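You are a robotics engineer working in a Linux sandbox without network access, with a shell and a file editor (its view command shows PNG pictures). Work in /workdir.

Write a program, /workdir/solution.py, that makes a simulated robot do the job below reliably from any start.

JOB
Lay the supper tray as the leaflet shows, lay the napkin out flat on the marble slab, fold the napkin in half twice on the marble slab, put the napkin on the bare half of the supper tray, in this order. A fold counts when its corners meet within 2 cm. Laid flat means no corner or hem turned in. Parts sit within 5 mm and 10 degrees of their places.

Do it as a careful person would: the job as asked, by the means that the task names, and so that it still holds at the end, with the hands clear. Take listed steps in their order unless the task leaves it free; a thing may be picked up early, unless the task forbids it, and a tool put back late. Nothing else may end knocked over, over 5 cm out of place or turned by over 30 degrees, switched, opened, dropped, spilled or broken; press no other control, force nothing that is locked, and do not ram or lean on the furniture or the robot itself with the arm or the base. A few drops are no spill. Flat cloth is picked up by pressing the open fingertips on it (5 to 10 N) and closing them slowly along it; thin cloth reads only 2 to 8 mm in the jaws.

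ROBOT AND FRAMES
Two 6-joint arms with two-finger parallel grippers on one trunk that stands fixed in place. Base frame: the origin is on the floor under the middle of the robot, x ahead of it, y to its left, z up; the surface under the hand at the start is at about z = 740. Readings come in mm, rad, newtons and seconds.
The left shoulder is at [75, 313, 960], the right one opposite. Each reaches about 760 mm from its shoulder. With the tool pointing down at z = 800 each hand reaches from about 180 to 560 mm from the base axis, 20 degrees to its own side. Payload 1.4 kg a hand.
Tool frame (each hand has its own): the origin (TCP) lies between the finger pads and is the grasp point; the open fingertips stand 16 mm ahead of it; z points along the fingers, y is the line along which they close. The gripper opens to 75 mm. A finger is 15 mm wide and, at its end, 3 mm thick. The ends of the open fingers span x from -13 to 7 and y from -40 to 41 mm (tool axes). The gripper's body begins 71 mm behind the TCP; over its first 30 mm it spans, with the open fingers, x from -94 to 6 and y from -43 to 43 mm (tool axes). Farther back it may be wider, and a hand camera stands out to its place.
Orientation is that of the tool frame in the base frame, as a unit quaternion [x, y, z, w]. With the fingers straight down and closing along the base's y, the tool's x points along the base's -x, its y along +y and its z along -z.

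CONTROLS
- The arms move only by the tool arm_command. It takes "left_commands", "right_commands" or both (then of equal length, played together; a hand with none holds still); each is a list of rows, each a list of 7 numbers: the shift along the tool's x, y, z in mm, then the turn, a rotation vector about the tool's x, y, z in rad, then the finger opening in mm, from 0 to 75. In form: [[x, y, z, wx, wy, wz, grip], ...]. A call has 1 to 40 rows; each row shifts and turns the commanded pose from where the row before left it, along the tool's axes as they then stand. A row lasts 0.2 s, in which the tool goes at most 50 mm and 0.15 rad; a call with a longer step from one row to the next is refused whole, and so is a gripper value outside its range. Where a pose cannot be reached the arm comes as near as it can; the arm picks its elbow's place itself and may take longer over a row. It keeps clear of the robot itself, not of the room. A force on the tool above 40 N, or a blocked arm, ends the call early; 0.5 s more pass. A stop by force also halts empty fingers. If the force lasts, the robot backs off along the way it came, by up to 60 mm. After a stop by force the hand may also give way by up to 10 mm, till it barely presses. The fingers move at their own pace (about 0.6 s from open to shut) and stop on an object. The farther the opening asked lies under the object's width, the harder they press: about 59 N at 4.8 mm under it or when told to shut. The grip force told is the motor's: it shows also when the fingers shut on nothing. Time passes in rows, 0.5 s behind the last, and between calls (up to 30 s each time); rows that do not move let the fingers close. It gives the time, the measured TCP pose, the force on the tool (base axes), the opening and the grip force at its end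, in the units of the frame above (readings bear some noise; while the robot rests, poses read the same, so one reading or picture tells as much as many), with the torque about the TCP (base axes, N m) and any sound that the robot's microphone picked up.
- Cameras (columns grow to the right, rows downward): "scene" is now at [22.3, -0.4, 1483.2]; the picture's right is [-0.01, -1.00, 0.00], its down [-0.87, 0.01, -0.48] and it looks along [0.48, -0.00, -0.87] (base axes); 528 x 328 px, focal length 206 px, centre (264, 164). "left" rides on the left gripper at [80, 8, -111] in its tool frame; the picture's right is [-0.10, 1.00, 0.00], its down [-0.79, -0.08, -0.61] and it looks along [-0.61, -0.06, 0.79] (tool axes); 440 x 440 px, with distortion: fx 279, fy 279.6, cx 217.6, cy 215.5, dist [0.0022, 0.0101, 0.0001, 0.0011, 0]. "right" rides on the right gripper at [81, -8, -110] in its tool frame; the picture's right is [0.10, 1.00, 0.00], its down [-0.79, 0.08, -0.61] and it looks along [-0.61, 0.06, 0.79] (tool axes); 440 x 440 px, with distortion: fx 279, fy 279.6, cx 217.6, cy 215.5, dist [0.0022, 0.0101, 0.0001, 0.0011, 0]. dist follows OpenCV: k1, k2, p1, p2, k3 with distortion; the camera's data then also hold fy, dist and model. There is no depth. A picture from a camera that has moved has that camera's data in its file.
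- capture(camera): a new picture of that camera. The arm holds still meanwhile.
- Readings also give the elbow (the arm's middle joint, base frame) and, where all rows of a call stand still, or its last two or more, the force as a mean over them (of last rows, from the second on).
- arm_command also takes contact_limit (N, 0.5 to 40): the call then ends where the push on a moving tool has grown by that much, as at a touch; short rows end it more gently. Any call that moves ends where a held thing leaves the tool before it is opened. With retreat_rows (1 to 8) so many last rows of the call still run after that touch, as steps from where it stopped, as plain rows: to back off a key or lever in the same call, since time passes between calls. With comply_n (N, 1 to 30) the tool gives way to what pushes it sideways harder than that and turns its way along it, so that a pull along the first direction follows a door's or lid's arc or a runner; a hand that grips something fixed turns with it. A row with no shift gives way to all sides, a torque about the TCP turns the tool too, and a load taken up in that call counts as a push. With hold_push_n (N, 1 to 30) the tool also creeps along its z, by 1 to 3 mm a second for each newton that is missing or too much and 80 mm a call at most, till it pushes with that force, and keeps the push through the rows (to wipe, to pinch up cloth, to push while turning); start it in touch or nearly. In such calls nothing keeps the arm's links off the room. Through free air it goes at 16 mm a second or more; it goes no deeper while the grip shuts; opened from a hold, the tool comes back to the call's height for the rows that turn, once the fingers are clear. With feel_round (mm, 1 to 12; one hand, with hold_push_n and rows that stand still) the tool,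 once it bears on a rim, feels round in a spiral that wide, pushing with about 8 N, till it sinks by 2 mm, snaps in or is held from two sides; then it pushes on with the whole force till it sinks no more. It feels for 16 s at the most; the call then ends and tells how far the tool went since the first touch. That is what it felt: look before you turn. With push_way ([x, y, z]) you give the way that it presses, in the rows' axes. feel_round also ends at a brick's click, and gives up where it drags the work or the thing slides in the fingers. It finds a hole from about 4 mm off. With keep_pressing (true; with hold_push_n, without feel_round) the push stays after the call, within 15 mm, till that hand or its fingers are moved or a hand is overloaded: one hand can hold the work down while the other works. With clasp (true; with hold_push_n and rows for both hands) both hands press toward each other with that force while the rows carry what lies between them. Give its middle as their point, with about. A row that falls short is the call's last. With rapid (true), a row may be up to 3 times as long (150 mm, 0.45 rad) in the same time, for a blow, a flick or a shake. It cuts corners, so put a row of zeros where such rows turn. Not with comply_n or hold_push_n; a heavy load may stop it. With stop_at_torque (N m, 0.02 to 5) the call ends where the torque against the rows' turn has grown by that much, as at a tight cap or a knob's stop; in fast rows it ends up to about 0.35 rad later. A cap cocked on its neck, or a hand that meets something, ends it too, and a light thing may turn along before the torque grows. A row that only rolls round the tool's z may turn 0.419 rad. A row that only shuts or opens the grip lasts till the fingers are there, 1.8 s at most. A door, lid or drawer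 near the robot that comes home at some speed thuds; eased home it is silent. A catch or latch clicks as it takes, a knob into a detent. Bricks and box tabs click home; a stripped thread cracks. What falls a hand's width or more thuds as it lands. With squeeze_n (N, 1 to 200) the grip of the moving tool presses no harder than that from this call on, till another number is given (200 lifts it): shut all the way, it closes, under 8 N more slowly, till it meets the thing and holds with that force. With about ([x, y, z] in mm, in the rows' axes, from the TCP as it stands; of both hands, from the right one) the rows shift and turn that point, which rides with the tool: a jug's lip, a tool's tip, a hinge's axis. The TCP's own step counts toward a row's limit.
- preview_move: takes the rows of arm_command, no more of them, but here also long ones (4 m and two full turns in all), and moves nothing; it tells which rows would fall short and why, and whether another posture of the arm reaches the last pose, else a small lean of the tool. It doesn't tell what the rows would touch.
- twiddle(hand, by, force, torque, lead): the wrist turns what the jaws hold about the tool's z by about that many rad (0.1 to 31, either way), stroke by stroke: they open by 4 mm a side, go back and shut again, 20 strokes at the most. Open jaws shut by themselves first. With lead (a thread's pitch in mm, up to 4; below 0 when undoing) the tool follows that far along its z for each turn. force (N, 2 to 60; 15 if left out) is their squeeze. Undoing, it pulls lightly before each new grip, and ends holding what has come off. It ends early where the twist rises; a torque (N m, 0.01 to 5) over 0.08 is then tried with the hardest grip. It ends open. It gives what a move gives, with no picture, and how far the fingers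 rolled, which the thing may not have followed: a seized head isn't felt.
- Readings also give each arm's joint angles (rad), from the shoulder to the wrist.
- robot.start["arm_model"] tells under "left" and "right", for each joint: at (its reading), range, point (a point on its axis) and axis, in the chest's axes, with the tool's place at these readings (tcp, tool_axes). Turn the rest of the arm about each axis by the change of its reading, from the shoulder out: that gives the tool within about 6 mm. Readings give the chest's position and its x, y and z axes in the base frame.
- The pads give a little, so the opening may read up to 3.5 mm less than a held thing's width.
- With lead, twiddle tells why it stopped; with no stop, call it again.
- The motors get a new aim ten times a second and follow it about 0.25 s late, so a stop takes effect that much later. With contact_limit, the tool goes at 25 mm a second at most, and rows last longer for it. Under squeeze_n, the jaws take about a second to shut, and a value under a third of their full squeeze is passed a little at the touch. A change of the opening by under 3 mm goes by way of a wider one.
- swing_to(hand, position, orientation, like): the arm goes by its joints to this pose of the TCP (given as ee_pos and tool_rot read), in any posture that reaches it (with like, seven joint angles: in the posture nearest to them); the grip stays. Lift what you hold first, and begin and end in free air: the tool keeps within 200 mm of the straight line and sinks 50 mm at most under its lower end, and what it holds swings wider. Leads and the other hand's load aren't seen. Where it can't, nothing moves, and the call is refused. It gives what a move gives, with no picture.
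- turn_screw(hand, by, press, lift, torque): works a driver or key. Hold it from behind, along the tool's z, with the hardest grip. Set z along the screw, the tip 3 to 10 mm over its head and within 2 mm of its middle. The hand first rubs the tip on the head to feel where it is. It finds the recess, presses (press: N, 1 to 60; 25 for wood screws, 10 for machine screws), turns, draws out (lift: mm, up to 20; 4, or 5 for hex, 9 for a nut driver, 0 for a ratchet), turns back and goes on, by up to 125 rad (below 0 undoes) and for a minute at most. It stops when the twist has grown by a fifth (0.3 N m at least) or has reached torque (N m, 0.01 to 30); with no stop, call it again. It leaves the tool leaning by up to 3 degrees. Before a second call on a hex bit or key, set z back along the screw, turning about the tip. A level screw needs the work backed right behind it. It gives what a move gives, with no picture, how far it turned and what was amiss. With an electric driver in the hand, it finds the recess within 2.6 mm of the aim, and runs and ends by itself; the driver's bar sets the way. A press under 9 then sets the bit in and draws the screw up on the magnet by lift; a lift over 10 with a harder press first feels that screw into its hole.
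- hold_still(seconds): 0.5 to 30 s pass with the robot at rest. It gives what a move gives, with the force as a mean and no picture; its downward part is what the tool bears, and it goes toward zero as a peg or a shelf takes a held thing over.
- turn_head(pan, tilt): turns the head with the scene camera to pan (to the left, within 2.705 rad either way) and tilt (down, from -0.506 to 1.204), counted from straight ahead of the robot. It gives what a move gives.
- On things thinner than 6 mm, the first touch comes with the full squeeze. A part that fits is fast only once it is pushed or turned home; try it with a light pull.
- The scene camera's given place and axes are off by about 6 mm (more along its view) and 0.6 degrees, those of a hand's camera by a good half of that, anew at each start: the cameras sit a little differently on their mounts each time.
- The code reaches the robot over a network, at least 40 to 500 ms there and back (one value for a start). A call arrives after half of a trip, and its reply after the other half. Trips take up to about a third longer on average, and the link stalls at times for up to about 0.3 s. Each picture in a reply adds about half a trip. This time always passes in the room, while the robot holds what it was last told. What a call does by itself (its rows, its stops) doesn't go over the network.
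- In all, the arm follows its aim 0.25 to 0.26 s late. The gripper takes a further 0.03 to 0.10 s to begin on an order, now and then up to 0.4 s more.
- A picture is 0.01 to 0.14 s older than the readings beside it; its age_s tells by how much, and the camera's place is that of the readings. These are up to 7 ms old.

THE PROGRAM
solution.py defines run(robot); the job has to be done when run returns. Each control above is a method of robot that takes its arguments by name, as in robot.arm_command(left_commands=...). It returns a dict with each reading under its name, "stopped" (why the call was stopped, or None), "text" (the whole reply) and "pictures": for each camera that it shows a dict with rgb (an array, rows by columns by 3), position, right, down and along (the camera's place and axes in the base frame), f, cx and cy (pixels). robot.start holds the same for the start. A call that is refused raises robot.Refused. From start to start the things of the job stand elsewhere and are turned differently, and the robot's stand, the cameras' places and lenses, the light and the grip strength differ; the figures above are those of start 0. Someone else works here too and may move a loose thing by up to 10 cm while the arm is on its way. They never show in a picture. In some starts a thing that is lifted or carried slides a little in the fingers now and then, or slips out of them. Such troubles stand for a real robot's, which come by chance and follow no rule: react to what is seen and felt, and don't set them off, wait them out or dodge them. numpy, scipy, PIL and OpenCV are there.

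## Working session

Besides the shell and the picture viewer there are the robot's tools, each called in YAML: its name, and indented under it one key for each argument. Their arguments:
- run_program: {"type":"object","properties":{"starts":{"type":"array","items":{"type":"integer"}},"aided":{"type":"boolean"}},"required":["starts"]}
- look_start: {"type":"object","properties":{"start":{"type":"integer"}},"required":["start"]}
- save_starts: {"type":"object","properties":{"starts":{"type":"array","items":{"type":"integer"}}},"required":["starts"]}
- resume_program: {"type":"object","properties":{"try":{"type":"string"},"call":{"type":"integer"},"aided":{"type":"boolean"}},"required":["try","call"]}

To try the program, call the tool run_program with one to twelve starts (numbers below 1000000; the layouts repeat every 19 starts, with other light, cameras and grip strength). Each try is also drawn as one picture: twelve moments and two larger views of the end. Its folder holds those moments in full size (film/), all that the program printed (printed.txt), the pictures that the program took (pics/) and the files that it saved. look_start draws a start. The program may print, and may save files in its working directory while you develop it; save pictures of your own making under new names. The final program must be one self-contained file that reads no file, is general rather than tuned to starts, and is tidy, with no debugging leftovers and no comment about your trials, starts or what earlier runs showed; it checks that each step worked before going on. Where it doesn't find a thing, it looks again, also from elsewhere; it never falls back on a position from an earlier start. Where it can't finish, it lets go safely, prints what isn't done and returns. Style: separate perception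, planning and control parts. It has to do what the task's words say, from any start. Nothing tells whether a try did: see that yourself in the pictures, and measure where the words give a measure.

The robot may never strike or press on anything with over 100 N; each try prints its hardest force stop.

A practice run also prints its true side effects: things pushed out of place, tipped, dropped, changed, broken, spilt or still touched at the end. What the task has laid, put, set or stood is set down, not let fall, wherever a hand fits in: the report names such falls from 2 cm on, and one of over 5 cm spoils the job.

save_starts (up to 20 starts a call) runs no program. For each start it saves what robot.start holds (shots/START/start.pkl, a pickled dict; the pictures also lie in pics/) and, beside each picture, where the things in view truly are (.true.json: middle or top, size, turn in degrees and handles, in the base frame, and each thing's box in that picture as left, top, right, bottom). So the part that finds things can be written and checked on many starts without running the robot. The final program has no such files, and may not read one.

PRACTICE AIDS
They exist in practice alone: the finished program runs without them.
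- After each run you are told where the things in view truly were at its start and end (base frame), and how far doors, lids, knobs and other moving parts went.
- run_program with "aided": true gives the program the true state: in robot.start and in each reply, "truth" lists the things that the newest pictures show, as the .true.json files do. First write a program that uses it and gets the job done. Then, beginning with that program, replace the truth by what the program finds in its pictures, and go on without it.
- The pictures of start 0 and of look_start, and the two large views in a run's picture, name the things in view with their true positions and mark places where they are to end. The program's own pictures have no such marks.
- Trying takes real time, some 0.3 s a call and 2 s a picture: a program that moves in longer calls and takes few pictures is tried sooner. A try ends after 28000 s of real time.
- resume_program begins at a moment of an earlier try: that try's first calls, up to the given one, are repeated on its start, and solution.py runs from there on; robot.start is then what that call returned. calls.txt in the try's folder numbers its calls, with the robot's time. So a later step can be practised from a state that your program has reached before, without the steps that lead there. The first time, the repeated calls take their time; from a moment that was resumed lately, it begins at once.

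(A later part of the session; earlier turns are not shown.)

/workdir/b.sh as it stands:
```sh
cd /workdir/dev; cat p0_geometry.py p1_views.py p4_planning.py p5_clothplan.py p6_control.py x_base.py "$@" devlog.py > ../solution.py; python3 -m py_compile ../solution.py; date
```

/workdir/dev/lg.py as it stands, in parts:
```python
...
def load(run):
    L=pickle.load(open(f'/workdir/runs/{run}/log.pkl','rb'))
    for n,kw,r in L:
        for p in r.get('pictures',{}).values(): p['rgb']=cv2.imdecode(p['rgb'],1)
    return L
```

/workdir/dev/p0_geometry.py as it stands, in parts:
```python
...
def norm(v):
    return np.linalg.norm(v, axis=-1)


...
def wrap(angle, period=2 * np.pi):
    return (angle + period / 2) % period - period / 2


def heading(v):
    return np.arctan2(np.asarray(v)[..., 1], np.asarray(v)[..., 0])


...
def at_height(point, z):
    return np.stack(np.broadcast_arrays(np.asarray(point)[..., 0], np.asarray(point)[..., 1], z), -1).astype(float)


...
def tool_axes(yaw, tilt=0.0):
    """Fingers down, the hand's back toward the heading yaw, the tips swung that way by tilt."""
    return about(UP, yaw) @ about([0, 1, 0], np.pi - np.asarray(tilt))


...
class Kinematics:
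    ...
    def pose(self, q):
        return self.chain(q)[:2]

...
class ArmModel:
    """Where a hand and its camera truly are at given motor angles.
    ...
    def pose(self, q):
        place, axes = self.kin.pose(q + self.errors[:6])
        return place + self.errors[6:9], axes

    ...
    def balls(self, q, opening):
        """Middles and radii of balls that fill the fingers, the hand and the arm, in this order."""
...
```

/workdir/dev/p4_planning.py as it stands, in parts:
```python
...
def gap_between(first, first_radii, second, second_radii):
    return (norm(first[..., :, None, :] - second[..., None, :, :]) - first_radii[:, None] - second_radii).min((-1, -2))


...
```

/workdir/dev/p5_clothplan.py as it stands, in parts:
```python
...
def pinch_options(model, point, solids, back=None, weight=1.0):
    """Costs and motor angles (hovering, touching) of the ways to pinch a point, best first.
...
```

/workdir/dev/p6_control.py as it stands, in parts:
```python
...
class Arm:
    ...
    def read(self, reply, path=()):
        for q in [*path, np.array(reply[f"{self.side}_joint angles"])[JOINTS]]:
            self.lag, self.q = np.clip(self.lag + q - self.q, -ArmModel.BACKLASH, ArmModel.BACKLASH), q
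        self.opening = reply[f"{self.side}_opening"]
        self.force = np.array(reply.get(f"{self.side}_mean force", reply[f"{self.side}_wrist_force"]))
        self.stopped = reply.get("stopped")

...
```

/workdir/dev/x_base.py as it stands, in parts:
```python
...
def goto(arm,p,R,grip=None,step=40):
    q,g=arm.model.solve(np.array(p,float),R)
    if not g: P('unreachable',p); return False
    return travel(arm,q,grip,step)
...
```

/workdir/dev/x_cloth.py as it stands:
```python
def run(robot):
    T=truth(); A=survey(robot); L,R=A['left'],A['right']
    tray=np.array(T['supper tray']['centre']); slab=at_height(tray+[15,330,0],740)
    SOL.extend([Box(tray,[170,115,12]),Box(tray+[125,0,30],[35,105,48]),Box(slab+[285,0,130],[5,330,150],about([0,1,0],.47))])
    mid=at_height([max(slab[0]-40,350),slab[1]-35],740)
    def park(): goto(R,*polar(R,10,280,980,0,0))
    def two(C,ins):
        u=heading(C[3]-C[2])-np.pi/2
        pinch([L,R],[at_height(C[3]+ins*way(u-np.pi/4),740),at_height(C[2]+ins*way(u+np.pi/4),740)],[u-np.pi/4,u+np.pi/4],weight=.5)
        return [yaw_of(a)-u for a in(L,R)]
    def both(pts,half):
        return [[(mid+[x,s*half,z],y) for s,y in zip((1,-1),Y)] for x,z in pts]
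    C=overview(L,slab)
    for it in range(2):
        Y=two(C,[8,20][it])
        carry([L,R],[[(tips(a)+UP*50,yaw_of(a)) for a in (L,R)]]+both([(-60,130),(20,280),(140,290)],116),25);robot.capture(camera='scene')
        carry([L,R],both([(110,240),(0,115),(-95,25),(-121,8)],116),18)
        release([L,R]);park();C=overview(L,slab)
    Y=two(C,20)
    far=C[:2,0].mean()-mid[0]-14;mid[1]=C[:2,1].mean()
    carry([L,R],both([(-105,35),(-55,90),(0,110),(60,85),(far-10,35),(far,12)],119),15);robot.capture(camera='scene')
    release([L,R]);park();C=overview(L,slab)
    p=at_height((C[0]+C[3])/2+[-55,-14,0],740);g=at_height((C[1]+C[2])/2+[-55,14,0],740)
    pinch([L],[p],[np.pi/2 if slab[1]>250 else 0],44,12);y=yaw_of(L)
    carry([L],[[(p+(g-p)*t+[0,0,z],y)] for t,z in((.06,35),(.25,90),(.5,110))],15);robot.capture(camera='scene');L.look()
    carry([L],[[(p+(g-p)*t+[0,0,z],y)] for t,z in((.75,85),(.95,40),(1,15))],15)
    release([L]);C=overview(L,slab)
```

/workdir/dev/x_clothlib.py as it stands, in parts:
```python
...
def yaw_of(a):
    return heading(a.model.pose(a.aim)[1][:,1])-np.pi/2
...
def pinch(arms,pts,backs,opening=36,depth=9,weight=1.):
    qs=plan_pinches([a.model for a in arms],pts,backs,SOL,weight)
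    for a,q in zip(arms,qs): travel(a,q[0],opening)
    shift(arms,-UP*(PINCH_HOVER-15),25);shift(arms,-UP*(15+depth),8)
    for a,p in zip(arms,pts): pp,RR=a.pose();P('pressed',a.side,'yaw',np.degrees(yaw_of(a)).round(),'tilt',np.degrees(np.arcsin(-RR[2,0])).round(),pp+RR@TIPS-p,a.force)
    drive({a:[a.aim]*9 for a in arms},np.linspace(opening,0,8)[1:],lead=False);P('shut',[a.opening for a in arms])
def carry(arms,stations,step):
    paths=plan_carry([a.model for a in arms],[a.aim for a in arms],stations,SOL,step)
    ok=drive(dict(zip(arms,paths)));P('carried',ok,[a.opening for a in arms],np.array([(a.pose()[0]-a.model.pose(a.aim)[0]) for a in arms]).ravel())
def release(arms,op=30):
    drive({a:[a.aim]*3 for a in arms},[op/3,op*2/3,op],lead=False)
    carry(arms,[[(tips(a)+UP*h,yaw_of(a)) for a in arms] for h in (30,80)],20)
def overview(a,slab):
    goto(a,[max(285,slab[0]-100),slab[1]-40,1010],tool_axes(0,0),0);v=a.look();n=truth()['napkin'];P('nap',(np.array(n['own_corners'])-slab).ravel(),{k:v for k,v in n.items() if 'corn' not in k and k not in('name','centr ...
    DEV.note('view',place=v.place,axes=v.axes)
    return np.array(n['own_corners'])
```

View /workdir/start0/pics/000_scene.png

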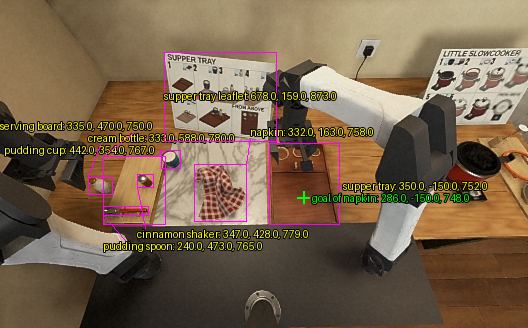

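```bash
cd /workdir && python3 tab.py $(seq 0 18); cat tab.py; cat dev/ov.py dev/lg.py; ls tmp
```

```text
== 0 cam [ 2.2300e+01 -4.0000e-01  1.4832e+03] [ 0.48 -0.   -0.87] 206.3 head L [239.2, 494.5, 984.6] R [322.7, -86.9, 956.2]
 cup[442,354,767]y-177 bot[333,588,780]y135 shk[347,428,779]y28 spn[240,473,765]y-90 tray[350,-150,752]y-90 brd[335,470,750]y-90 leaf[678,159,873]y-100
  nap [332.0, 163.0, 758.0] 0.32 [353.0, 241.0, 741.0] slab [365.0, 180.0, 740.0] -90.0
== 1 cam [  17.6  585.1 1811. ] [ 0.36 -0.42 -0.83] 296.5  L [286.2, 170.9, 994.4] R [310.0, -122.1, 955.2]
 cup[477,576,773]y139T17 bot[296,362,780]y69 shk[365,348,769]y-90 spn[300,492,765]y-93 tray[400,-150,752]y-90 brd[395,483,750]y-93
  nap [382.0, 163.0, 758.0] 0.32 [403.0, 241.0, 741.0] slab [415.0, 180.0, 740.0] -90.0
== 2 cam [ -65.2 -452.7 1708.7] [ 0.48  0.5  -0.72] 433.0  L [185.8, 623.4, 955.5] R [266.5, 34.8, 958.3]
 cup[500,589,767]y71T90 bot[296,707,790]y-2 shk[398,712,769]y-132 spn[220,666,765]y-108 tray[350,0,752]y-90 brd[309,633,750]y-108
  nap [332.0, 313.0, 758.0] 0.32 [353.0, 391.0, 741.0] slab [365.0, 330.0, 740.0] -90.0
== 3 cam [  74.3 -633.3 2084.3] [ 0.29  0.52 -0.8 ] 450.6  L [202.8, 618.7, 954.6] R [267.1, 23.7, 957.4]
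 cup[571,608,767]y56 bot[408,746,759]y-171T90 shk[337,726,755]y12T89 spn[305,595,765]y-79 tray[400,0,752]y-90 brd[399,609,750]y-79
  nap [382.0, 313.0, 758.0] 0.32 [403.0, 391.0, 741.0] slab [415.0, 330.0, 740.0] -90.0
== 4 cam [ -33.2  -69.6 1934. ] [ 0.4   0.16 -0.9 ] 432.1  L [214.2, 617.5, 956.0] R [272.7, -17.1, 955.4]
 cup[322,435,767]y55 bot[317,672,790]y147 shk[393,674,779]y-1 spn[250,596,765]y-82 tray[350,-50,752]y-90 brd[345,605,750]y-82
  nap [332.0, 263.0, 758.0] 0.32 [353.0, 341.0, 741.0] slab [365.0, 280.0, 740.0] -90.0
== 5 cam [ -467.3 -1187.   2001.2] [ 0.5   0.64 -0.59] 450.6  L [263.4, 583.8, 955.8] R [270.6, -42.7, 954.8]
 cup[428,424,767]y161 bot[320,587,790]y132 shk[353,385,769]y-53 spn[239,574,765]y-100 tray[350,-100,752]y-90 brd[331,554,750]y-100
  nap [332.0, 213.0, 758.0] 0.32 [353.0, 291.0, 741.0] slab None None
== 6 cam [  43.7 -944.1 1199.6] [ 0.4   0.86 -0.31] 450.6  L [300.7, 259.6, 988.7] R [272.4, -46.0, 975.0]
 cup[339,390,767]y-132 bot[415,464,790]y-134 shk[332,616,769]y-71 spn[245,539,765]y-106 tray[350,-100,752]y-90 brd[335,510,750]y-106 leaf[690,229,873]y-84
  nap [332.0, 213.0, 758.0] 0.32 [353.0, 291.0, 741.0] slab [365.0, 230.0, 740.0] -90.0
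== 7 cam [-307.8 -988.2 2239.8] [ 0.43  0.57 -0.7 ] 450.6  L [222.1, 610.0, 956.7] R [270.8, -21.8, 956.0]
 cup[439,498,777]y-133 bot[298,679,780]y-99 shk[463,596,779]y175 spn[234,567,765]y-92 tray[350,-50,752]y-90 brd[328,559,750]y-92
  nap [332.0, 263.0, 758.0] 0.32 [353.0, 341.0, 741.0] slab [365.0, 280.0, 740.0] -90.0
== 8 cam [-582.9 -545.  1894.4] [ 0.65  0.38 -0.65] 450.6  L [313.9, 538.9, 956.5] R [356.9, -170.9, 955.2]
 cup[359,544,767]y29 shk[448,400,779]y-92 spn[258,385,765]y-85 tray[350,-200,752]y-90 brd[352,391,750]y-85
  nap [332.0, 113.0, 758.0] 0.32 [353.0, 191.0, 741.0] slab None None
== 9 cam [ 309.3 -913.6 1902.6] [ 0.14  0.68 -0.72] 408.0  L [203.5, 512.4, 1003.4] R [267.9, -30.6, 956.2]
 cup[438,676,767]y165 bot[680,415,759]y176T90 shk[485,430,755]y-3T89 spn[347,563,765]y-91 tray[450,-50,752]y-90 brd[442,558,750]y-91
  nap [432.0, 263.0, 758.0] 0.32 [453.0, 341.0, 741.0] slab [465.0, 280.0, 740.0] -90.0
== 10 cam [  17.5  -18.3 1964.4] [ 0.34  0.15 -0.93] 364.4  L [210.3, 516.4, 983.5] R [268.0, -61.5, 954.5]
 cup[523,489,767]y-138 bot[343,545,790]y62 shk[371,628,769]y-80 spn[264,494,765]y-99 tray[350,-100,752]y-90 brd[357,475,750]y-99
  nap [332.0, 213.0, 758.0] 0.32 [353.0, 291.0, 741.0] slab [365.0, 230.0, 740.0] -90.0
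== 11 cam [  88.1  100.2 1954.5] [ 0.31 -0.07 -0.95] 431.7  L [302.3, 551.4, 956.8] R [314.9, -102.5, 955.8]
 cup[420,357,767]y3 bot[449,534,790]y-136 shk[380,345,755]y-173T89 spn[290,473,765]y-90 tray[400,-150,752]y-90 brd[385,470,750]y-90
  nap [382.0, 163.0, 758.0] 0.32 [403.0, 241.0, 741.0] slab [415.0, 180.0, 740.0] -90.0
== 12 cam [  27.9  -41.  1917.9] [ 0.36  0.06 -0.93] 450.6  L [229.0, 507.2, 957.7] R [271.3, -55.3, 999.4]
 cup[424,445,777]y-162 bot[355,519,790]y118 shk[337,358,755]y-164T89 spn[220,461,765]y-75 tray[350,-100,752]y-90 brd[312,482,750]y-75
  nap [332.0, 213.0, 758.0] 0.32 [353.0, 291.0, 741.0] slab [365.0, 230.0, 740.0] -90.0
== 13 cam [ 111.8  712.3 1768.1] [ 0.21 -0.49 -0.85] 247.8  L [312.9, 243.6, 954.1] R [269.8, -41.8, 986.7]
 cup[396,541,777]y153 bot[331,447,790]y67 shk[176,541,769]y83 spn[244,503,765]y-87 tray[350,-100,752]y-90 brd[339,504,750]y-87 leaf[689,282,873]y-96
  nap [332.0, 213.0, 758.0] 0.32 [353.0, 291.0, 741.0] slab [365.0, 230.0, 740.0] -90.0
== 14 cam [-189.1 -615.4 2038.9] [ 0.45  0.46 -0.77] 450.6  L [184.5, 524.3, 988.3] R [273.2, -15.3, 986.0]
 cup[367,590,777]y-175 bot[495,648,759]y96T90 shk[503,511,769]y-60 spn[217,576,765]y-83 tray[350,-50,752]y-90 brd[311,584,750]y-83
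  nap [332.0, 263.0, 758.0] 0.32 [353.0, 341.0, 741.0] slab [365.0, 280.0, 740.0] -90.0
== 15 cam [-128.  -750.7 2022.3] [ 0.4   0.52 -0.75] 450.6  L [256.9, 586.4, 955.7] R [266.6, -53.4, 979.1]
 cup[411,411,773]y-178T17 bot[351,653,759]y-8T90 shk[379,508,779]y56 spn[249,541,765]y-99 tray[350,-100,752]y-90 brd[342,522,750]y-99
  nap [332.0, 213.0, 758.0] 0.32 [353.0, 291.0, 741.0] slab None None
== 16 cam [  257.8 -1564.2  1907.9] [ 0.07  0.82 -0.56] 450.6  L [241.8, 486.3, 997.9] R [259.5, -86.1, 1003.1]
 cup[194,518,767]y136 bot[409,434,790]y99 shk[399,339,769]y-159 spn[267,491,765]y-84 tray[400,-150,752]y-90 brd[362,498,750]y-84
  nap [382.0, 163.0, 758.0] 0.32 [403.0, 241.0, 741.0] slab [415.0, 180.0, 740.0] -90.0
== 17 cam [ -88.  -605.5 1705. ] [ 0.46  0.5  -0.73] 423.3  L [354.8, 233.8, 954.2] R [265.0, -57.3, 956.2]
 cup[427,599,767]y-156 bot[531,471,790]y18 shk[311,361,769]y-157 spn[311,491,765]y-91 tray[400,-150,752]y-90 brd[406,486,750]y-91 leaf[751,83,873]y-85
  nap [382.0, 163.0, 758.0] 0.32 [403.0, 241.0, 741.0] slab [415.0, 180.0, 740.0] -90.0
== 18 cam [ 471.1 -795.5 1555.3] [-0.04  0.72 -0.7 ] 284.1  L [215.1, 508.8, 1003.4] R [268.6, -24.2, 956.5]
 cup[270,391,767]y-120 bot[377,408,780]y-12 shk[397,623,779]y-169 spn[274,551,765]y-80 tray[350,-100,752]y-90 brd[368,565,750]y-80
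  nap [332.0, 213.0, 758.0] 0.32 [353.0, 291.0, 741.0] slab [365.0, 230.0, 740.0] -90.0
import json,pickle,sys,glob
for s in map(int,sys.argv[1:]):
    th={}
    for f in glob.glob(f'shots/{s}/pics/*.true.json'):
        for t in json.load(open(f))['things']: th[t['name']]=t
    d=pickle.load(open(f'shots/{s}/start.pkl','rb'))
    p=d['pictures']['scene']
    print('==',s,'cam',p['position'],p['along'].round(2),p['f'],'head' if 'head pan, tilt' in d else '', 'L',d['left_ee_pos'],'R',d['right_ee_pos'])
    o=''
    for n,k in [('pudding cup','cup'),('cream bottle','bot'),('cinnamon shaker','shk'),('pudding spoon','spn'),('supper tray','tray'),('serving board','brd'),('supper tray leaflet','leaf')]:
        if n in th:
            t=th[n]; o+=f" {k}{[int(v) for v in t['centre']]}y{int(t['yaw'])}"+(f"T{t['tilt']}" if t['tilt'] else '')
    print(o.replace(', ',','))
    if 'napkin' in th: print('  nap',th['napkin']['centre'],th['napkin']['lies_open'],th['napkin']['own_corners'][0], 'slab',th.get('marble slab',{}).get('top'),th.get('marble slab',{}).get('yaw'))
import sys; sys.path.insert(0,'/workdir/dev')
from ba import *
out=[]
for run in sys.argv[1:]:
    L=load(run)
    for i,(n,kw,r) in enumerate(L):
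        if n=='note:view':
            r=L[i-1][2];T={t['name']:t for t in r['truth']};p=list(r['pictures'].values())[0]
            if 'marble slab' in T: slab=T['marble slab']['top']
            s=1.5;o=ortho(p,kw['place'],kw['axes'],slab[0]+230,slab[1]+230,306,306,s)[0].copy()
            for k,c in enumerate(T['napkin']['own_corners']):
                xy=(int((slab[1]+230-c[1])/s),int((slab[0]+230-c[0])/s));cv2.circle(o,xy,2,(0,255,0),-1);cv2.putText(o,str(k),xy,0,.4,(0,255,0))
            out.append(o)
while len(out)%5: out.append(out[0]*0)
cv2.imwrite('tmp/a.png',np.vstack([np.hstack(out[i:i+5]) for i in range(0,len(out),5)])[...,::-1])
import pickle,cv2,numpy as np
np.set_printoptions(precision=2,suppress=True,linewidth=170)
def load(run):
    L=pickle.load(open(f'/workdir/runs/{run}/log.pkl','rb'))
    for n,kw,r in L:
        for p in r.get('pictures',{}).values(): p['rgb']=cv2.imdecode(p['rgb'],1)
    return L
a.png
ba_004_start0.pkl
ba_004_start11.pkl
ba_004_start12.pkl
ba_004_start6.pkl
log.pkl
m0.png
m1.png
mos_004_start0.png
mos_004_start11.png
mos_004_start12.png
mos_004_start6.png
out.txt
t.py
```

```bash
cd /workdir && cat > tmp/t.py <<'E'
import sys,pickle,numpy as np
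sys.path.insert(0,'/workdir');from solution import *
np.set_printoptions(precision=1,suppress=True,linewidth=200)
st=pickle.load(open('shots/10/start.pkl','rb'))
L,R=ArmModel(st,'left'),ArmModel(st,'right')
print(L.kin.low,L.kin.high,L.kin.points)
for slab in ([365,130],[365,230],[365,330],[415,180],[465,280]):
    slab=at_height(slab,740)
    for nm,m,p in (('L3',L,[-140,24,0]),('R2',R,[-63,-113,0]),('L0',L,[-14,53,0]),('R3',R,[-140,24,0]),('R0',R,[-14,53,0])):
        c,q=pinch_options(m,slab+p,[])
        pl,ax=m.pose(q[:,1]) if len(q) else (None,None)
        print(slab[:2],nm,len(c), '' if not len(q) else sorted(set(np.degrees(wrap(heading(ax[:,:,1])-np.pi/2)).round().astype(int).tolist()))[::3])
E
python3 tmp/t.py
```

```text
[-2.5 -1.4  0.1 -1.4  0.1 -2. ] [2.9 2.  3.  1.4 3.  2. ] [[  60.   300.1  919. ]
 [  73.5  314.9  959.9]
 [  89.   332.  1222.9]
 [ 258.5  518.8 1222.9]
 [ 284.2  547.2 1148.3]
 [ 257.   517.8 1113.6]]
[365. 130.] L3 43 [-97, -75, -52, -30, -7, 15]
[365. 130.] R2 240 [-67, -45, -22, 0, 23, 45, 68, 90, 113, 135, 158]
[365. 130.] L0 232 [-142, -120, -105, -90, -67, -45, -22, 0, 23, 45, 68, 90]
[365. 130.] R3 66 [-45, -22, 68, 90, 113, 135, 158]
[365. 130.] R0 61 [-60, 8, 30, 53, 75, 98, 120]
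[365. 230.] L3 13 [-60, -37, -15, 8, 30]
[365. 230.] R2 194 [-180, -45, -22, 0, 23, 45, 68, 90, 113, 135, 158]
[365. 230.] L0 190 [-112, -97, -82, -60, -37, -15, 8, 30, 53, 75, 98]
[365. 230.] R3 24 [-45, 90, 113, 135]
[365. 230.] R0 6 [45, 68]
[365. 330.] L3 16 [-30, -7, 15, 38, 60]
[365. 330.] R2 38 [-52, 45, 68, 90, 113]
[365. 330.] L0 217 [-97, -75, -60, -37, -15, 8, 30, 53, 75, 98, 120]
[365. 330.] R3 0 
[365. 330.] R0 0 
[415. 180.] L3 67 [-105, -82, -60, -37, -15, 8, 30, 53]
[415. 180.] R2 243 [-67, -45, -22, 0, 23, 45, 68, 90, 113, 135, 158]
[415. 180.] L0 264 [-135, -112, -97, -82, -67, -45, -22, 0, 23, 45, 68, 90, 113]
[415. 180.] R3 52 [-180, 45, 68, 90, 113, 135]
[415. 180.] R0 13 [23, 45, 68, 90]
[465. 280.] L3 108 [-97, -82, -60, -37, -15, 8, 30, 53, 75, 98]
[465. 280.] R2 45 [-7, 15, 38, 60, 83, 105]
[465. 280.] L0 278 [-120, -97, -82, -67, -52, -30, -7, 15, 38, 60, 83, 105, 128]
[465. 280.] R3 4 [53, 75]
[465. 280.] R0 0 
```

```bash
cd /workdir && rm -f tmp/a.png; python3 dev/ov.py 007_start10 008_start10 008_start3; python3 -c "
import cv2;print(cv2.imread('tmp/a.png').shape)"; cat runs/007_start10/out.txt | cut -c1-220; cat runs/008_start10/out.txt | cut -c1-220
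```

```text
(1530, 1530, 3)
4 right [-0.  -0.   0.5 -1.   0.2  0.7] [ 2.7  0.7 -2.8]
6 right [ 0.  -0.3  0.6 -0.1  0.2  0.5] [-2.8 -0.4  0.2]
8 right [ 0.1  0.6  0.1  0.2 -0.4 -0.7] [-0.6 -0.9 -4.2]
10 right [-0.   0.1 -0.  -0.1  0.3 -0.6] [ 3.1 -0.6 -0.8]
12 right [ 0.  -0.2  0.  -0.1 -0.2  0.7] [-2.5  1.7  1.2]
14 right [ 0.1  0.   0.3 -0.4  0.5  0.6] [ 0.8  0.7 -1.5]
16 right [-0.   0.6 -0.  -0.   0.1 -0.6] [ 0.4 -0.1 -1.7]
18 left [ 0.2 -0.1  0.4 -0.7  0.2 -0.3] [ 1.4  1.1 -1.4]
20 left [-0.1 -0.3  0.9 -0.5  0.2  0.4] [-3.2 -0.4 -1.5]
22 left [ 0.  -0.1 -0.3 -0.  -0.4  0.6] [0.8 0.9 2.2]
24 left [-0.1 -0.1  0.1 -0.7 -0.2 -0.8] [ 1.1  2.4 -0.8]
26 left [-0.1  0.   0.4  0.1 -0.2  0.1] [-2.8  1.  -1.7]
28 left [-0.1 -0.2  0.3 -0.3 -0.1 -0.9] [-0.1  2.1  0.3]
30 left [-0.1  0.3  0.  -0.8 -0.5  0.6] [ 3.  -1.8 -1.9]
32 left [-0.1 -0.4  0.9 -0.6 -0.2 -0.6] [-0.1  2.8 -0.8]
34 left [-0.2  0.  -0.1 -0.1  0.2  0.8] [ 1.1 -1.2  0.5]
36 left [-0.3  0.3 -0.3 -0.1  0.3  0.6] [ 0.9  0.8 -0.6]
37 cal 0.26139952914145076 2018
37 [ 0.6  0.1 -0.2  0.5  1.2  0.4] [ 0.5  1.1 -2.9 -5.5 -1.1  7.7]
37 [ 0.5  0.2 -0.2  2.1  1.6  3.1] [ 4.6  3.8 -5.6 -2.3  1.1  0.4]
39 nap [ -12.   61.    1.   -2.  -64.    1.  -68. -119.    1. -145.   29.    1.] 0.32 800.0
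39 plan (-75, 0)
42 pressed [-3.3  0.8 -2.2] [-2.2  0.   6.4]
43 shut 1.9 [-2.7  0.3  4.4]
45 lifted 1.9
50 nap [ 119.  134.    1.   61.  -45.    1.  -30. -116.    9.  -12.  138.    1.] 0.44 789.0
50 plan (105, 0)
53 pressed [-0.5 -1.3 -1.2] [-2.6  1.1  6. ]
54 shut 14.4 [0.2 0.1 4.9]
57 lifted 2.2
62 nap [ 185.   90.   13.   89. -144.    1.   22. -200.   11.   17.   65.    1.] 0.53 775.0
62 plan (-30, 0)
65 pressed [ 1.3 -0.2  1.7] [-1.1  0.   4.4]
66 shut 1.9 [-1.6  1.3  2.4]
68 lifted 1.9
73 nap [ 172.  -10.   11.  -47. -138.    1. -155. -153.    5.    4.   68.    1.] 0.54 776.0
73 plan (-15, -15)
76 pressed [-0.7 -1.4  0.5] [ 0.1 -0.3  5.5]
77 shut 1.6 [-1.3  0.1  4.6]
79 lifted 1.6
84 nap [ 113.   83.    1.  -75.  -79.    1. -198. -120.    7. -146.  123.    6.] 0.67 769.0
84 plan (-60, 0)
87 pressed [ 0.8 -1.1 -1.6] [-2.7  0.2  4.7]
88 shut 0.0 [-2.   0.1  2.3]
90 lifted 0.0
95 nap [ 125.   89.    1.  -73.  -73.    1. -198. -121.    7. -142.  131.    4.] 0.72 765.0
95 plan (0, 15)
98 pressed [-2.1  1.5 -1. ] [-2.1  2.3 14.7]
99 shut 1.6 [-1.1  0.4  7.2]
101 lifted 1.6
106 nap [ 163.   83.    1.   79. -174.    1.   50. -213.    6.  -52.  -75.    1.] 0.56 774.0
106 plan (-105, 0)
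109 pressed [-3.2  2.4 16.3] [-5.   2.4 11.8]
110 shut 1.9 [-1.3  0.8  5. ]
112 lifted 1.9
118 nap [ 149.   24.    1.  -16. -170.    0. -105. -201.    2. -116.  -22.    1.] 0.59 778.0
118 plan (90, 0)
121 pressed [-4.3  1.3 -2.2] [-2.3  1.5 13.6]
122 shut 1.9 [-2.1  1.1  9.5]
124 lifted 1.9
129 nap [ 108.  120.    1.  -46. -111.    1. -210. -129.    1. -154.  134.    1.] 0.84 759.0
4 right [-0.2 -0.   0.5 -0.9  0.   0.5] [ 2.7  0.1 -2.7]
6 right [0.  0.2 0.  0.2 0.2 0.5] [-2.4 -0.1 -0.6]
8 right [ 0.2  0.6  0.2  0.1 -0.5 -0.5] [-1.6 -0.1 -4.7]
10 right [-0.   0.  -0.  -0.2  0.2 -0.7] [ 2.9 -0.1  0. ]
12 right [ 0.  -0.2  0.   0.  -0.1  0.5] [-2.2  1.3  1.3]
14 right [ 0.1  0.1  0.  -0.3  0.5  0.5] [ 1.6  0.8 -0.9]
16 right [-0.   0.3  0.1  0.1  0.1 -0.5] [-0.4 -0.  -1.6]
18 left [ 0.1 -0.2  0.4 -0.8  0.2  0.1] [ 1.2  1.1 -1.7]
20 left [-0.  -0.2  0.7 -0.4  0.1  0.3] [-2.7 -0.5 -1.5]
22 left [-0.1 -0.2 -0.2 -0.1 -0.2  0.5] [0.3 1.5 2.4]
24 left [-0.1 -0.1  0.1 -0.7 -0.1 -0.7] [ 1.2  2.3 -0.8]
26 left [ 0.1 -0.2  0.5  0.1 -0.3  0.3] [-3.2 -0.8 -1.1]
28 left [-0.1 -0.2  0.3 -0.3 -0.1 -0.6] [0.1 2.  0.3]
30 left [-0.1  0.3 -0.  -0.8 -0.5  0.4] [ 3.3 -1.8 -1.9]
32 left [ 0.   0.1  0.3 -0.2 -0.1 -0.6] [-0.   1.7 -1.3]
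34 left [-0.2  0.1 -0.1  0.   0.1  0.4] [ 0.7 -0.9  0.1]
36 left [-0.2  0.2 -0.  -0.2  0.4  0.5] [ 0.6  0.5 -0.8]
37 cal 0.2381851963780917 1970
37 [ 0.5 -0.1 -0.1  0.4  1.3  0.4] [ 0.6  1.2 -3.2 -5.6 -0.6  7.6]
37 [ 0.4  0.3 -0.2  2.   1.8  3. ] [ 4.3  3.9 -4.9 -2.3  0.9  0.5]
39 nap [ -12.   61.    1.   -2.  -64.    1.  -68. -119.    1. -145.   29.    1.] {'top_z': 800.0, 'lies_open': 0.32}
39 plan (-15, 15)
40 short [301.1 115.1 856. ] None
44 pressed [ 23.6 -40.9 115.4] [0.7 0.8 0.4]
46 shut 0.0 [-0.1  0.2  0.1]
46 plan (-45, -15)
47 short [228.6 248.  854.9] None
51 pressed [ 29.8 -37.3 203. ] [ 0.6 -0.2  0.7]
53 shut 0.0 [ 0.2 -0.1  0.4]
54 carry stopped [None, None]
54 carried [0.0, 0.0] [array([ -4.4, -47. , 102.4]), array([-1.8,  1. , -0.4])]
56 carry stopped [None, None]
56 carried [0.0, 0.0] [array([ 0.7,  0.3, -0.2]), array([-145.8,    9. ,  -88.4])]
57 gap left 0 1
57 gap left 0 2
57 gap left 0 3
59 carry stopped [None, None]
59 carried [0.0, 0.0] [array([149. ,  -1.1, 141.4]), array([ 1.6, -0.7, -0.8])]
61 gap right 1 3
61 gap right 1 4
61 gap right 1 5
62 carried [30.1, 30.1] [array([151.5,  -3.3, 139.6]), array([-0.8, -1. , -7.3])]
64 short [265, np.float64(210.0), 990] None
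65 nap [ -12.   61.    1.   -2.  -64.    1.  -68. -119.    1. -145.   29.    1.] {'top_z': 800.0, 'lies_open': 0.32}
65 plan (-15, 15)
68 pressed [-1.8  1.2  1.2] [-1.7 -0.5  5.2]
69 shut 2.2 [-0.2  0.4  3. ]
69 plan (-30, -15)
71 short [238.2 240.4 854.9] stopped in row 4 (left hand): the arm was blocked (arm near the other arm); the commanded pose is now the measured one
74 pressed [105.6  14.7 191. ] [ 4.8 -0.8  1.7]
75 shut 0.0 [ 4.6 -0.8  1.3]
77 carry stopped [None, None]
77 carried [0.0, 2.2] [array([ 0., -1.,  0.]), array([-1.8,  1.3,  0.8])]
79 carried [0.0, 2.2] [array([-3.6, -4.7,  5.7]), array([-3.8, -2.2,  0.3])]
82 carried [0.0, 2.2] [array([-4.7,  2.6, -0.4]), array([-1.1, -7.5, -3. ])]
84 carried [30.1, 30.1] [array([ 0.7,  0.9, -1.6]), array([ 1.6, -0.7, -7.7])]
87 nap [  11.  -69.    6.  106. -102.    3. -136. -207.   11.  105. -176.   11.] {'top_z': 775.0, 'lies_open': 0.27}
87 plan (0, 0)
90 pressed [-2.3 -2.3 16.3] [-1.4 -2.2 11.5]
91 shut 0.0 [-0.1 -0.8  4.8]
91 plan (-15, 15)
94 pressed [1.5 1.  2.5] [ 1.6 -0.4  3.3]
95 shut 0.0 [-0.1 -0.1  1.6]
96 carry stopped [None, None]
96 carried [0.0, 0.0] [array([ 0.5,  1.6, -0.2]), array([-166.5,    1.6,   -4. ])]
98 gap right 1 3
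98 gap right 1 4
98 gap right 1 5
100 carry stopped [None, None]
100 carried [30.1, 29.8] [array([  3.8,  -3.4, -87. ]), array([ 1.4, -1.1, -0.3])]
102 short [ 323.1 -204.1  980. ] None
104 nap [-135.  -65.    1.  -53.  -12.    1. -145. -223.    6.  -10.  -68.   16.] {'top_z': 789.0, 'lies_open': 0.26}
104 plan (-105, 0)
105 short [235.9 148.4 856. ] stopped in row 4 (left hand): the arm was blocked (arm near the other arm); the commanded pose is now the measured one
109 pressed [ 26.9  52.5 155.3] [-0.6 -0.7 -0.5]
111 shut 0.0 [ 0.   0.2 -0.1]
112 carry stopped [None]
112 carried [0.0] [array([-0. , -0.3,  0. ])]
116 carry stopped [None]
116 carried [0.0] [array([-0.2, -0.3, -0.6])]
118 gap left 1 5
119 carried [29.8] [array([-0.5, -0.2, -2.4])]
121 nap [-135.  -65.    1.  -53.  -12.    1. -145. -223.    6.  -10.  -68.   16.] {'top_z': 789.0, 'lies_open': 0.26}
124 nap [-135.  -65.    1.  -53.  -12.    1. -145. -223.    6.  -10.  -68.   16.] {'top_z': 789.0, 'lies_open': 0.26}
```

View /workdir/tmp/a.png

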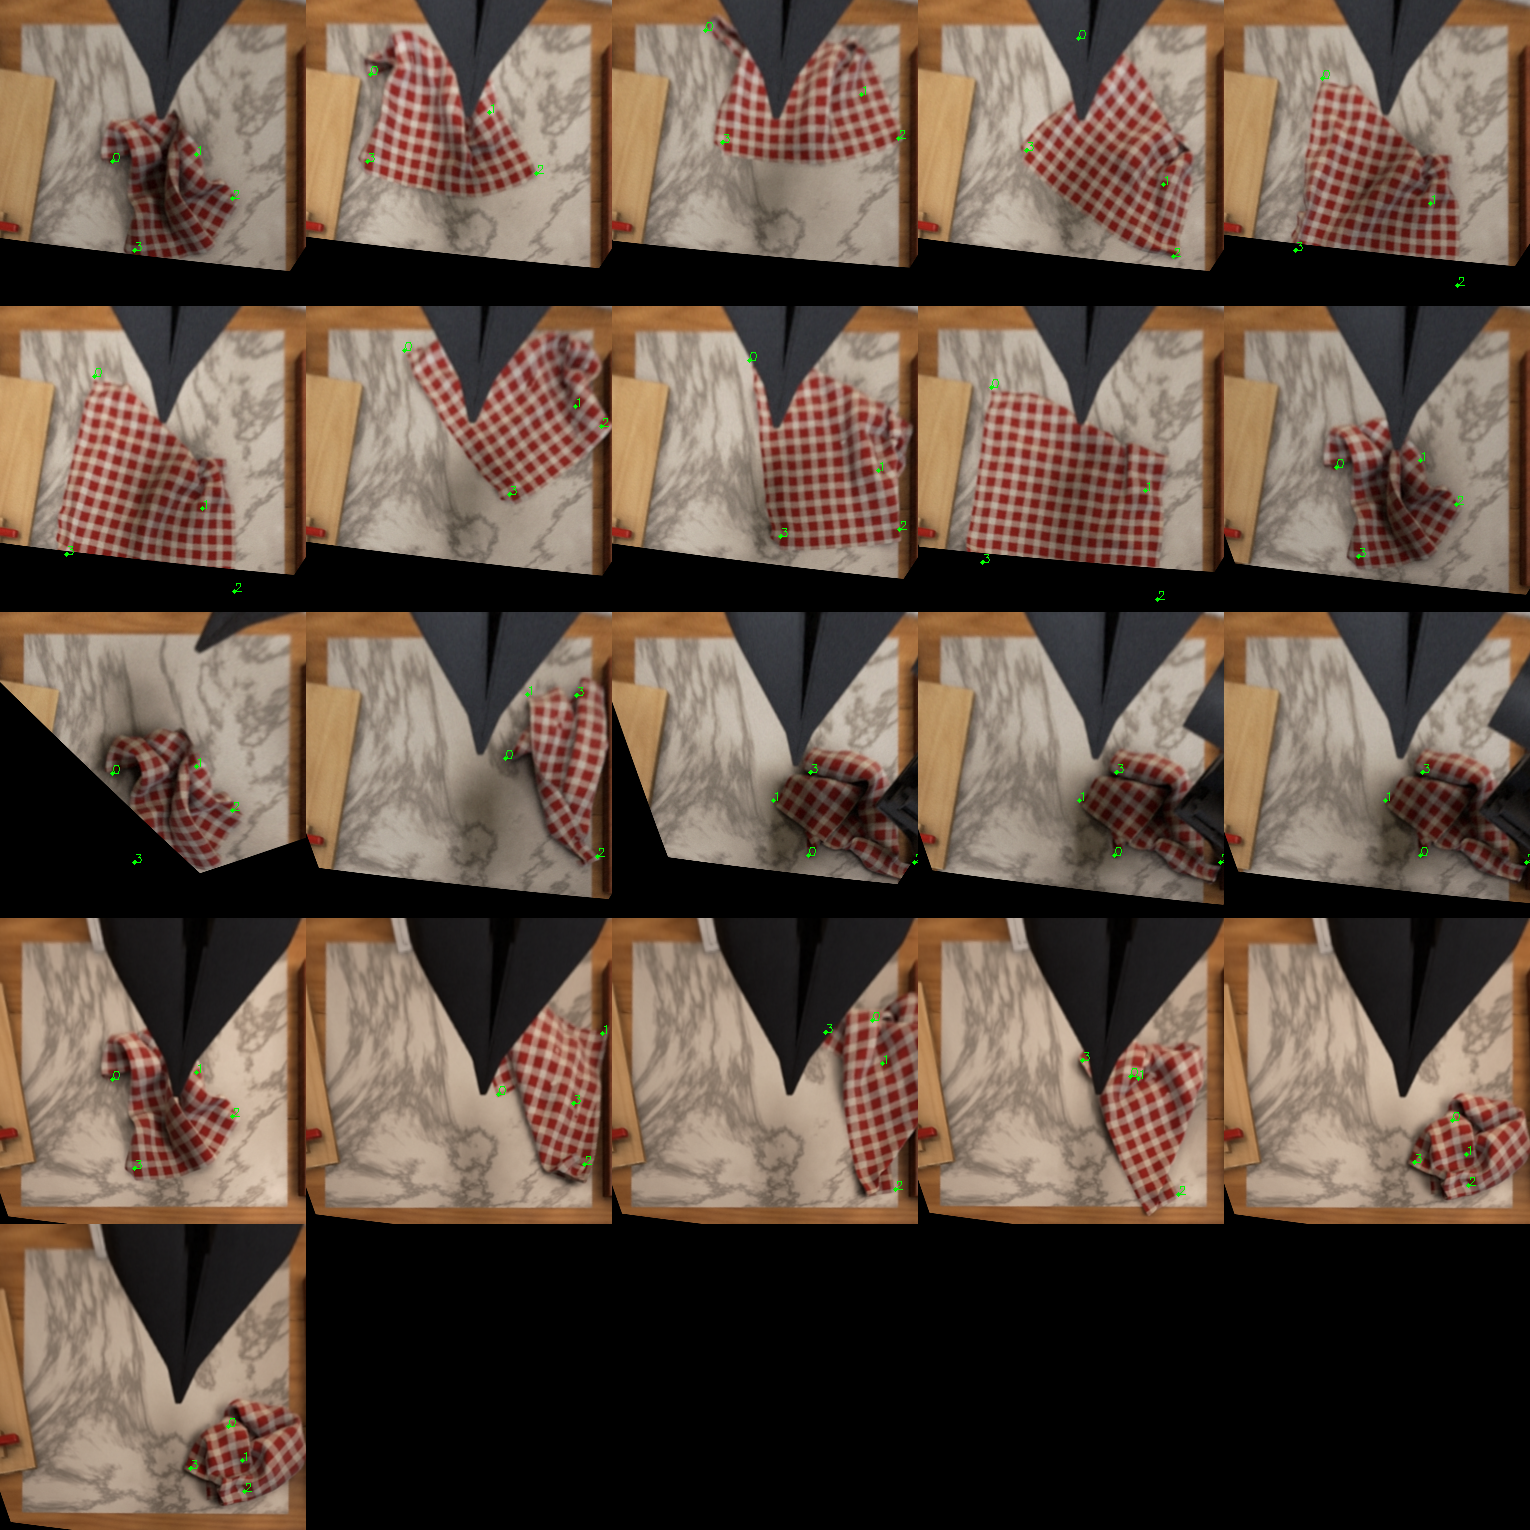

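```bash
cd /workdir && python3 - <<'E'
import re
s=open('dev/x_base.py').read()
s=s.replace(",1000,",",985,").replace(",1010,",",985,")
open('dev/x_base.py','w').write(s)
s=open('dev/x_clothlib.py').read()
s=s.replace("goto(a,[max(285,slab[0]-100),slab[1]-40,1010],tool_axes(0,0),0)","goto(a,[max(300,slab[0]-90),slab[1]-35,990],tool_axes(0,0.02),75)")
open('dev/x_clothlib.py','w').write(s)
s=open('dev/x_cloth.py').read()
s=s.replace("""    for it in range(2):
        Y=two(C,[8,20][it])""","""    park()
    p=slab+[0,55,0];pinch([L],[p],[np.radians(-75)]);y=yaw_of(L)
    carry([L],[[(p+d,y)] for d in np.array([[0,0,30],[100,50,30],[105,52,10]])],15);release([L]);C=overview(L,slab)
    for it in range(2):
        Y=two(C,20)""")
open('dev/x_cloth.py','w').write(s)
E
sed -i 's/^S.Calibration.solve=.*/&\nif os.environ.get("FLAT"):\n    _t=S.truth\n    def truth():\n        T=_t();c=np.array(T["supper tray"]["centre"])+[15,330,0]\n        T["napkin"]=dict(T["napkin"],own_corners=c+np.array(eval(os.environ["FLAT"])));return T\n    S.truth=truth/' dev/fake.py
sh b.sh x_clothlib.py x_cloth.py; time FLAT="[[119,134,0],[61,-45,0],[-40,-116,0],[-30,130,0]]" python3 dev/fake.py 3 8 10 9
```

```text
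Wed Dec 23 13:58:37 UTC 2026
real time 3 cpu 4
43 pressed left yaw -75.0 tilt 0.0 [ 0.2 -1.5 -8.5] [ 0.  -0.7 -0.2]
53 pressed left yaw -45.0 tilt 0.0 [ 0.6 -1.5 -8.4] [ 0.  -0.7 -0.2]
53 pressed right yaw 45.0 tilt 35.0 [ 1.5 -0.8 -8.1] [ 0.3 -0.1  0.7]
66 pressed left yaw -45.0 tilt 0.0 [ 0.6 -1.5 -8.4] [ 0.  -0.7 -0.2]
66 pressed right yaw 45.0 tilt 35.0 [ 1.5 -0.8 -8.1] [ 0.3 -0.1  0.7]
79 pressed left yaw -45.0 tilt 0.0 [ 0.6 -1.5 -8.4] [ 0.  -0.7 -0.2]
79 pressed right yaw 45.0 tilt 35.0 [ 1.5 -0.8 -8.1] [ 0.3 -0.1  0.7]
90 pressed left yaw -270.0 tilt -0.0 [  1.   -1.2 -11.2] [ 0.  -0.7 -0.2]

Traceback (most recent call last):
  File "/workdir/solution.py", line 836, in run
    try: _run(w)
         ~~~~^^^
  File "/workdir/solution.py", line 798, in run
    Y=two(C,20)
  File "/workdir/solution.py", line 789, in two
    pinch([L,R],[at_height(C[3]+ins*way(u-np.pi/4),740),at_height(C[2]+ins*way(u+np.pi/4),740)],[u-np.pi/4,u+np.pi/4],weight=.5)
    ~~~~~^^^^^^^^^^^^^^^^^^^^^^^^^^^^^^^^^^^^^^^^^^^^^^^^^^^^^^^^^^^^^^^^^^^^^^^^^^^^^^^^^^^^^^^^^^^^^^^^^^^^^^^^^^^^^^^^^^^^^^^
  File "/workdir/solution.py", line 765, in pinch
    qs=plan_pinches([a.model for a in arms],pts,backs,SOL,weight)
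  File "/workdir/solution.py", line 580, in plan_pinches
    raise Trouble("the napkin can't be reached there")
solution.Trouble: the napkin can't be reached there

real time 1 cpu 5
43 pressed left yaw -75.0 tilt -0.0 [ 0.  -0.8 -8.3] [0.1 0.  0.8]

Traceback (most recent call last):
  File "/workdir/solution.py", line 836, in run
    try: _run(w)
         ~~~~^^^
  File "/workdir/solution.py", line 798, in run
    Y=two(C,20)
  File "/workdir/solution.py", line 789, in two
    pinch([L,R],[at_height(C[3]+ins*way(u-np.pi/4),740),at_height(C[2]+ins*way(u+np.pi/4),740)],[u-np.pi/4,u+np.pi/4],weight=.5)
    ~~~~~^^^^^^^^^^^^^^^^^^^^^^^^^^^^^^^^^^^^^^^^^^^^^^^^^^^^^^^^^^^^^^^^^^^^^^^^^^^^^^^^^^^^^^^^^^^^^^^^^^^^^^^^^^^^^^^^^^^^^^^
  File "/workdir/solution.py", line 765, in pinch
    qs=plan_pinches([a.model for a in arms],pts,backs,SOL,weight)
  File "/workdir/solution.py", line 580, in plan_pinches
    raise Trouble("the napkin can't be reached there")
solution.Trouble: the napkin can't be reached there

real time 1 cpu 6
43 pressed left yaw -75.0 tilt -0.0 [ 0.2 -0.7 -8.3] [-0.2  0.3 -0.9]

Traceback (most recent call last):
  File "/workdir/solution.py", line 836, in run
    try: _run(w)
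         ~~~~^^^
  File "/workdir/solution.py", line 800, in run
    carry([L,R],both([(110,240),(0,115),(-95,25),(-121,8)],116),18)
    ~~~~~^^^^^^^^^^^^^^^^^^^^^^^^^^^^^^^^^^^^^^^^^^^^^^^^^^^^^^^^^^
  File "/workdir/solution.py", line 771, in carry
    paths=plan_carry([a.model for a in arms],[a.aim for a in arms],stations,SOL,step)
  File "/workdir/solution.py", line 607, in plan_carry
    raise Trouble("the napkin can't be carried that way")
solution.Trouble: the napkin can't be carried that way

real time 2 cpu 8
43 pressed left yaw -75.0 tilt -0.0 [ 0.2 -1.5 -8.3] [-0.2 -0.2  0.8]
53 pressed left yaw -45.0 tilt -0.0 [ 0.4 -1.1 -8.2] [-0.2 -0.2  0.8]
53 pressed right yaw 45.0 tilt 35.0 [ 1.6 -1.  -8.1] [ 0.4 -0.8 -0.8]

real	0m7.997s
user	0m7.892s
sys	0m0.266s
```

```bash
cd /workdir && cat > tmp/t.py <<'E'
import sys,pickle,numpy as np
sys.path.insert(0,'/workdir');from solution import *
np.set_printoptions(precision=1,suppress=True,linewidth=200)
st=pickle.load(open('shots/10/start.pkl','rb'))
L,R=ArmModel(st,'left'),ArmModel(st,'right')
for slab in ([365,130],[365,230]):
    slab=at_height(slab,740)
    o=[pinch_options(m,slab+p,[],b,.5) for m,p,b in((L,[-16,116,0],-.78),(R,[-26,-102,0],.78))]
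    print([len(c) for c,q in o])
    (f,r),(s,_)=[m.balls(q,36) for m,(c,q) in zip((L,R),o)]
    G=np.array([gap_between(f[i][None],r,s,r).min(1) for i in range(len(f))])
    print(G.max(),G[:120,:120].max(),G[0,0])
    i,j=np.unravel_index(G.argmax(),G.shape)
    for (i,j) in ((0,0),(i,j)):
        d=norm(f[i,1][:,None]-s[j,1][None])-r[:,None]-r
        k=np.unravel_index(d.argmin(),d.shape);print(i,j,k,f[i,1][k[0]],s[j,1][k[1]],r[k[0]],r[k[1]])
        for m,q in((L,o[0][1][i,1]),(R,o[1][1][j,1])):
            p,a=m.pose(q);print(np.degrees(heading(a[:,1])-np.pi/2),np.degrees(np.arcsin(-a[2,0])))
E
python3 tmp/t.py
```

```text
[199, 268]
174.4243516035755 168.08522845739077 17.137164054140015
0 0 (np.int64(45), np.int64(45)) [434.2 199.3 922.3] [407.2 101.8 922.3] 42.0 42.0
-44.99558600783149 -0.0008642738978510366
45.00069242969677 8.816765643735978e-05
196 155 (np.int64(29), np.int64(28)) [379.  234.  850.8] [371.1  31.8 850.7] 14.0 14.0
-97.50132218514494 41.99968177667628
82.50038351790893 42.001196627219244
[195, 173]
173.24866838861033 165.99520983103804 48.05068127702495
0 0 (np.int64(36), np.int64(29)) [381.5 265.4 832. ] [358.6 191.9 834.1] 15.0 14.0
-44.99558585865035 -0.0011103272289560802
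45.00052206278323 14.000344198962763
156 119 (np.int64(24), np.int64(28)) [392.8 335.1 807.9] [369.  139.9 850.7] 14.0 14.0
30.005873798662478 -20.999407976790096
-262.4995600677041 42.00174784666854
```

```bash
cd /workdir && sed -i 's/SOL.extend(/SOL.clear();SOL.extend(/' dev/x_cloth.py; sh b.sh x_clothlib.py x_cloth.py; time FLAT="[[119,134,0],[61,-45,0],[-40,-116,0],[-30,130,0]]" python3 dev/fake.py 8 10 9 | grep -v pressed;  FLAT="[[110,100,0],[110,-170,0],[-150,-170,0],[-150,100,0]]" python3 dev/fake.py 8 10 9 2 | tail -50 | cut -c1-100
```

```text
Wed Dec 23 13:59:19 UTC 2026
real time 3 cpu 4

real time 3 cpu 7

real time 3 cpu 10

real time 3 cpu 4
43 pressed left yaw -75.0 tilt -0.0 [ 0.  -0.8 -8.3] [0.1 0.  0.8]
53 pressed left yaw -30.0 tilt -14.0 [-0.1 -1.  -8.6] [0.1 0.  0.8]
53 pressed right yaw 53.0 tilt 0.0 [ 1.6 -0.6 -8.4] [1.  0.6 0.1]
66 pressed left yaw -30.0 tilt -14.0 [-0.1 -1.  -8.6] [0.1 0.  0.8]
66 pressed right yaw 53.0 tilt 0.0 [ 1.6 -0.6 -8.4] [1.  0.6 0.1]
79 pressed left yaw -30.0 tilt -14.0 [-0.1 -1.  -8.6] [0.1 0.  0.8]
79 pressed right yaw 53.0 tilt 0.0 [ 1.6 -0.6 -8.4] [1.  0.6 0.1]
90 pressed left yaw -0.0 tilt 0.0 [  0.1  -0.5 -11.6] [0.1 0.  0.8]

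real time 3 cpu 7
43 pressed left yaw -75.0 tilt -0.0 [ 0.2 -0.7 -8.3] [-0.2  0.3 -0.9]
53 pressed left yaw -30.0 tilt -21.0 [ 0.1 -1.2 -8.7] [-0.2  0.3 -0.9]
53 pressed right yaw 53.0 tilt 0.0 [ 1.8 -0.6 -8.3] [ 0.4 -0.1 -0.6]
66 pressed left yaw -30.0 tilt -21.0 [ 0.1 -1.2 -8.7] [-0.2  0.3 -0.9]
66 pressed right yaw 53.0 tilt 0.0 [ 1.9 -0.6 -8.3] [ 0.4 -0.1 -0.6]
79 pressed left yaw -30.0 tilt -21.0 [ 0.1 -1.2 -8.7] [-0.2  0.3 -0.9]
79 pressed right yaw 53.0 tilt 0.0 [ 1.9 -0.6 -8.3] [ 0.4 -0.1 -0.6]
90 pressed left yaw 0.0 tilt -7.0 [  0.4  -1.3 -11.5] [-0.2  0.3 -0.9]

real time 3 cpu 10
43 pressed left yaw -75.0 tilt -0.0 [ 0.2 -1.5 -8.3] [-0.2 -0.2  0.8]
53 pressed left yaw -45.0 tilt -0.0 [ 0.4 -0.6 -8.4] [-0.2 -0.2  0.8]
53 pressed right yaw 45.0 tilt 7.0 [ 1.5 -0.8 -8.1] [ 0.4 -0.8 -0.8]
66 pressed left yaw -45.0 tilt -0.0 [ 0.4 -0.6 -8.4] [-0.2 -0.2  0.8]
66 pressed right yaw 45.0 tilt 7.0 [ 1.5 -0.8 -8.1] [ 0.4 -0.8 -0.8]
79 pressed left yaw -45.0 tilt -0.0 [ 0.4 -0.6 -8.4] [-0.2 -0.2  0.8]
79 pressed right yaw 45.0 tilt 7.0 [ 1.5 -0.8 -8.1] [ 0.4 -0.8 -0.8]
90 pressed left yaw -270.0 tilt 0.0 [  0.6  -0.8 -11.5] [-0.2 -0.2  0.8]

real time 3 cpu 13
43 pressed left yaw -255.0 tilt -0.0 [ 0.8 -1.1 -8.4] [0.1 0.3 0. ]
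53 pressed left yaw -15.0 tilt -14.0 [ 0.7 -0.9 -8.7] [0.1 0.3 0. ]
53 pressed right yaw 60.0 tilt 7.0 [ 1.4 -0.3 -8.1] [0.3 0.3 0.6]
66 pressed left yaw -15.0 tilt -14.0 [ 0.7 -0.9 -8.7] [0.1 0.3 0. ]
66 pressed right yaw 60.0 tilt 7.0 [ 1.4 -0.3 -8.1] [0.3 0.3 0.6]
79 pressed left yaw -15.0 tilt -14.0 [ 0.7 -0.9 -8.7] [0.1 0.3 0. ]
79 pressed right yaw 60.0 tilt 7.0 [ 1.4 -0.3 -8.1] [0.3 0.3 0.6]
90 pressed left yaw 90.0 tilt -0.0 [  0.9  -0.8 -11.5] [0.1 0.3 0. ]

real	0m9.873s
user	0m9.635s
sys	0m0.406s
```

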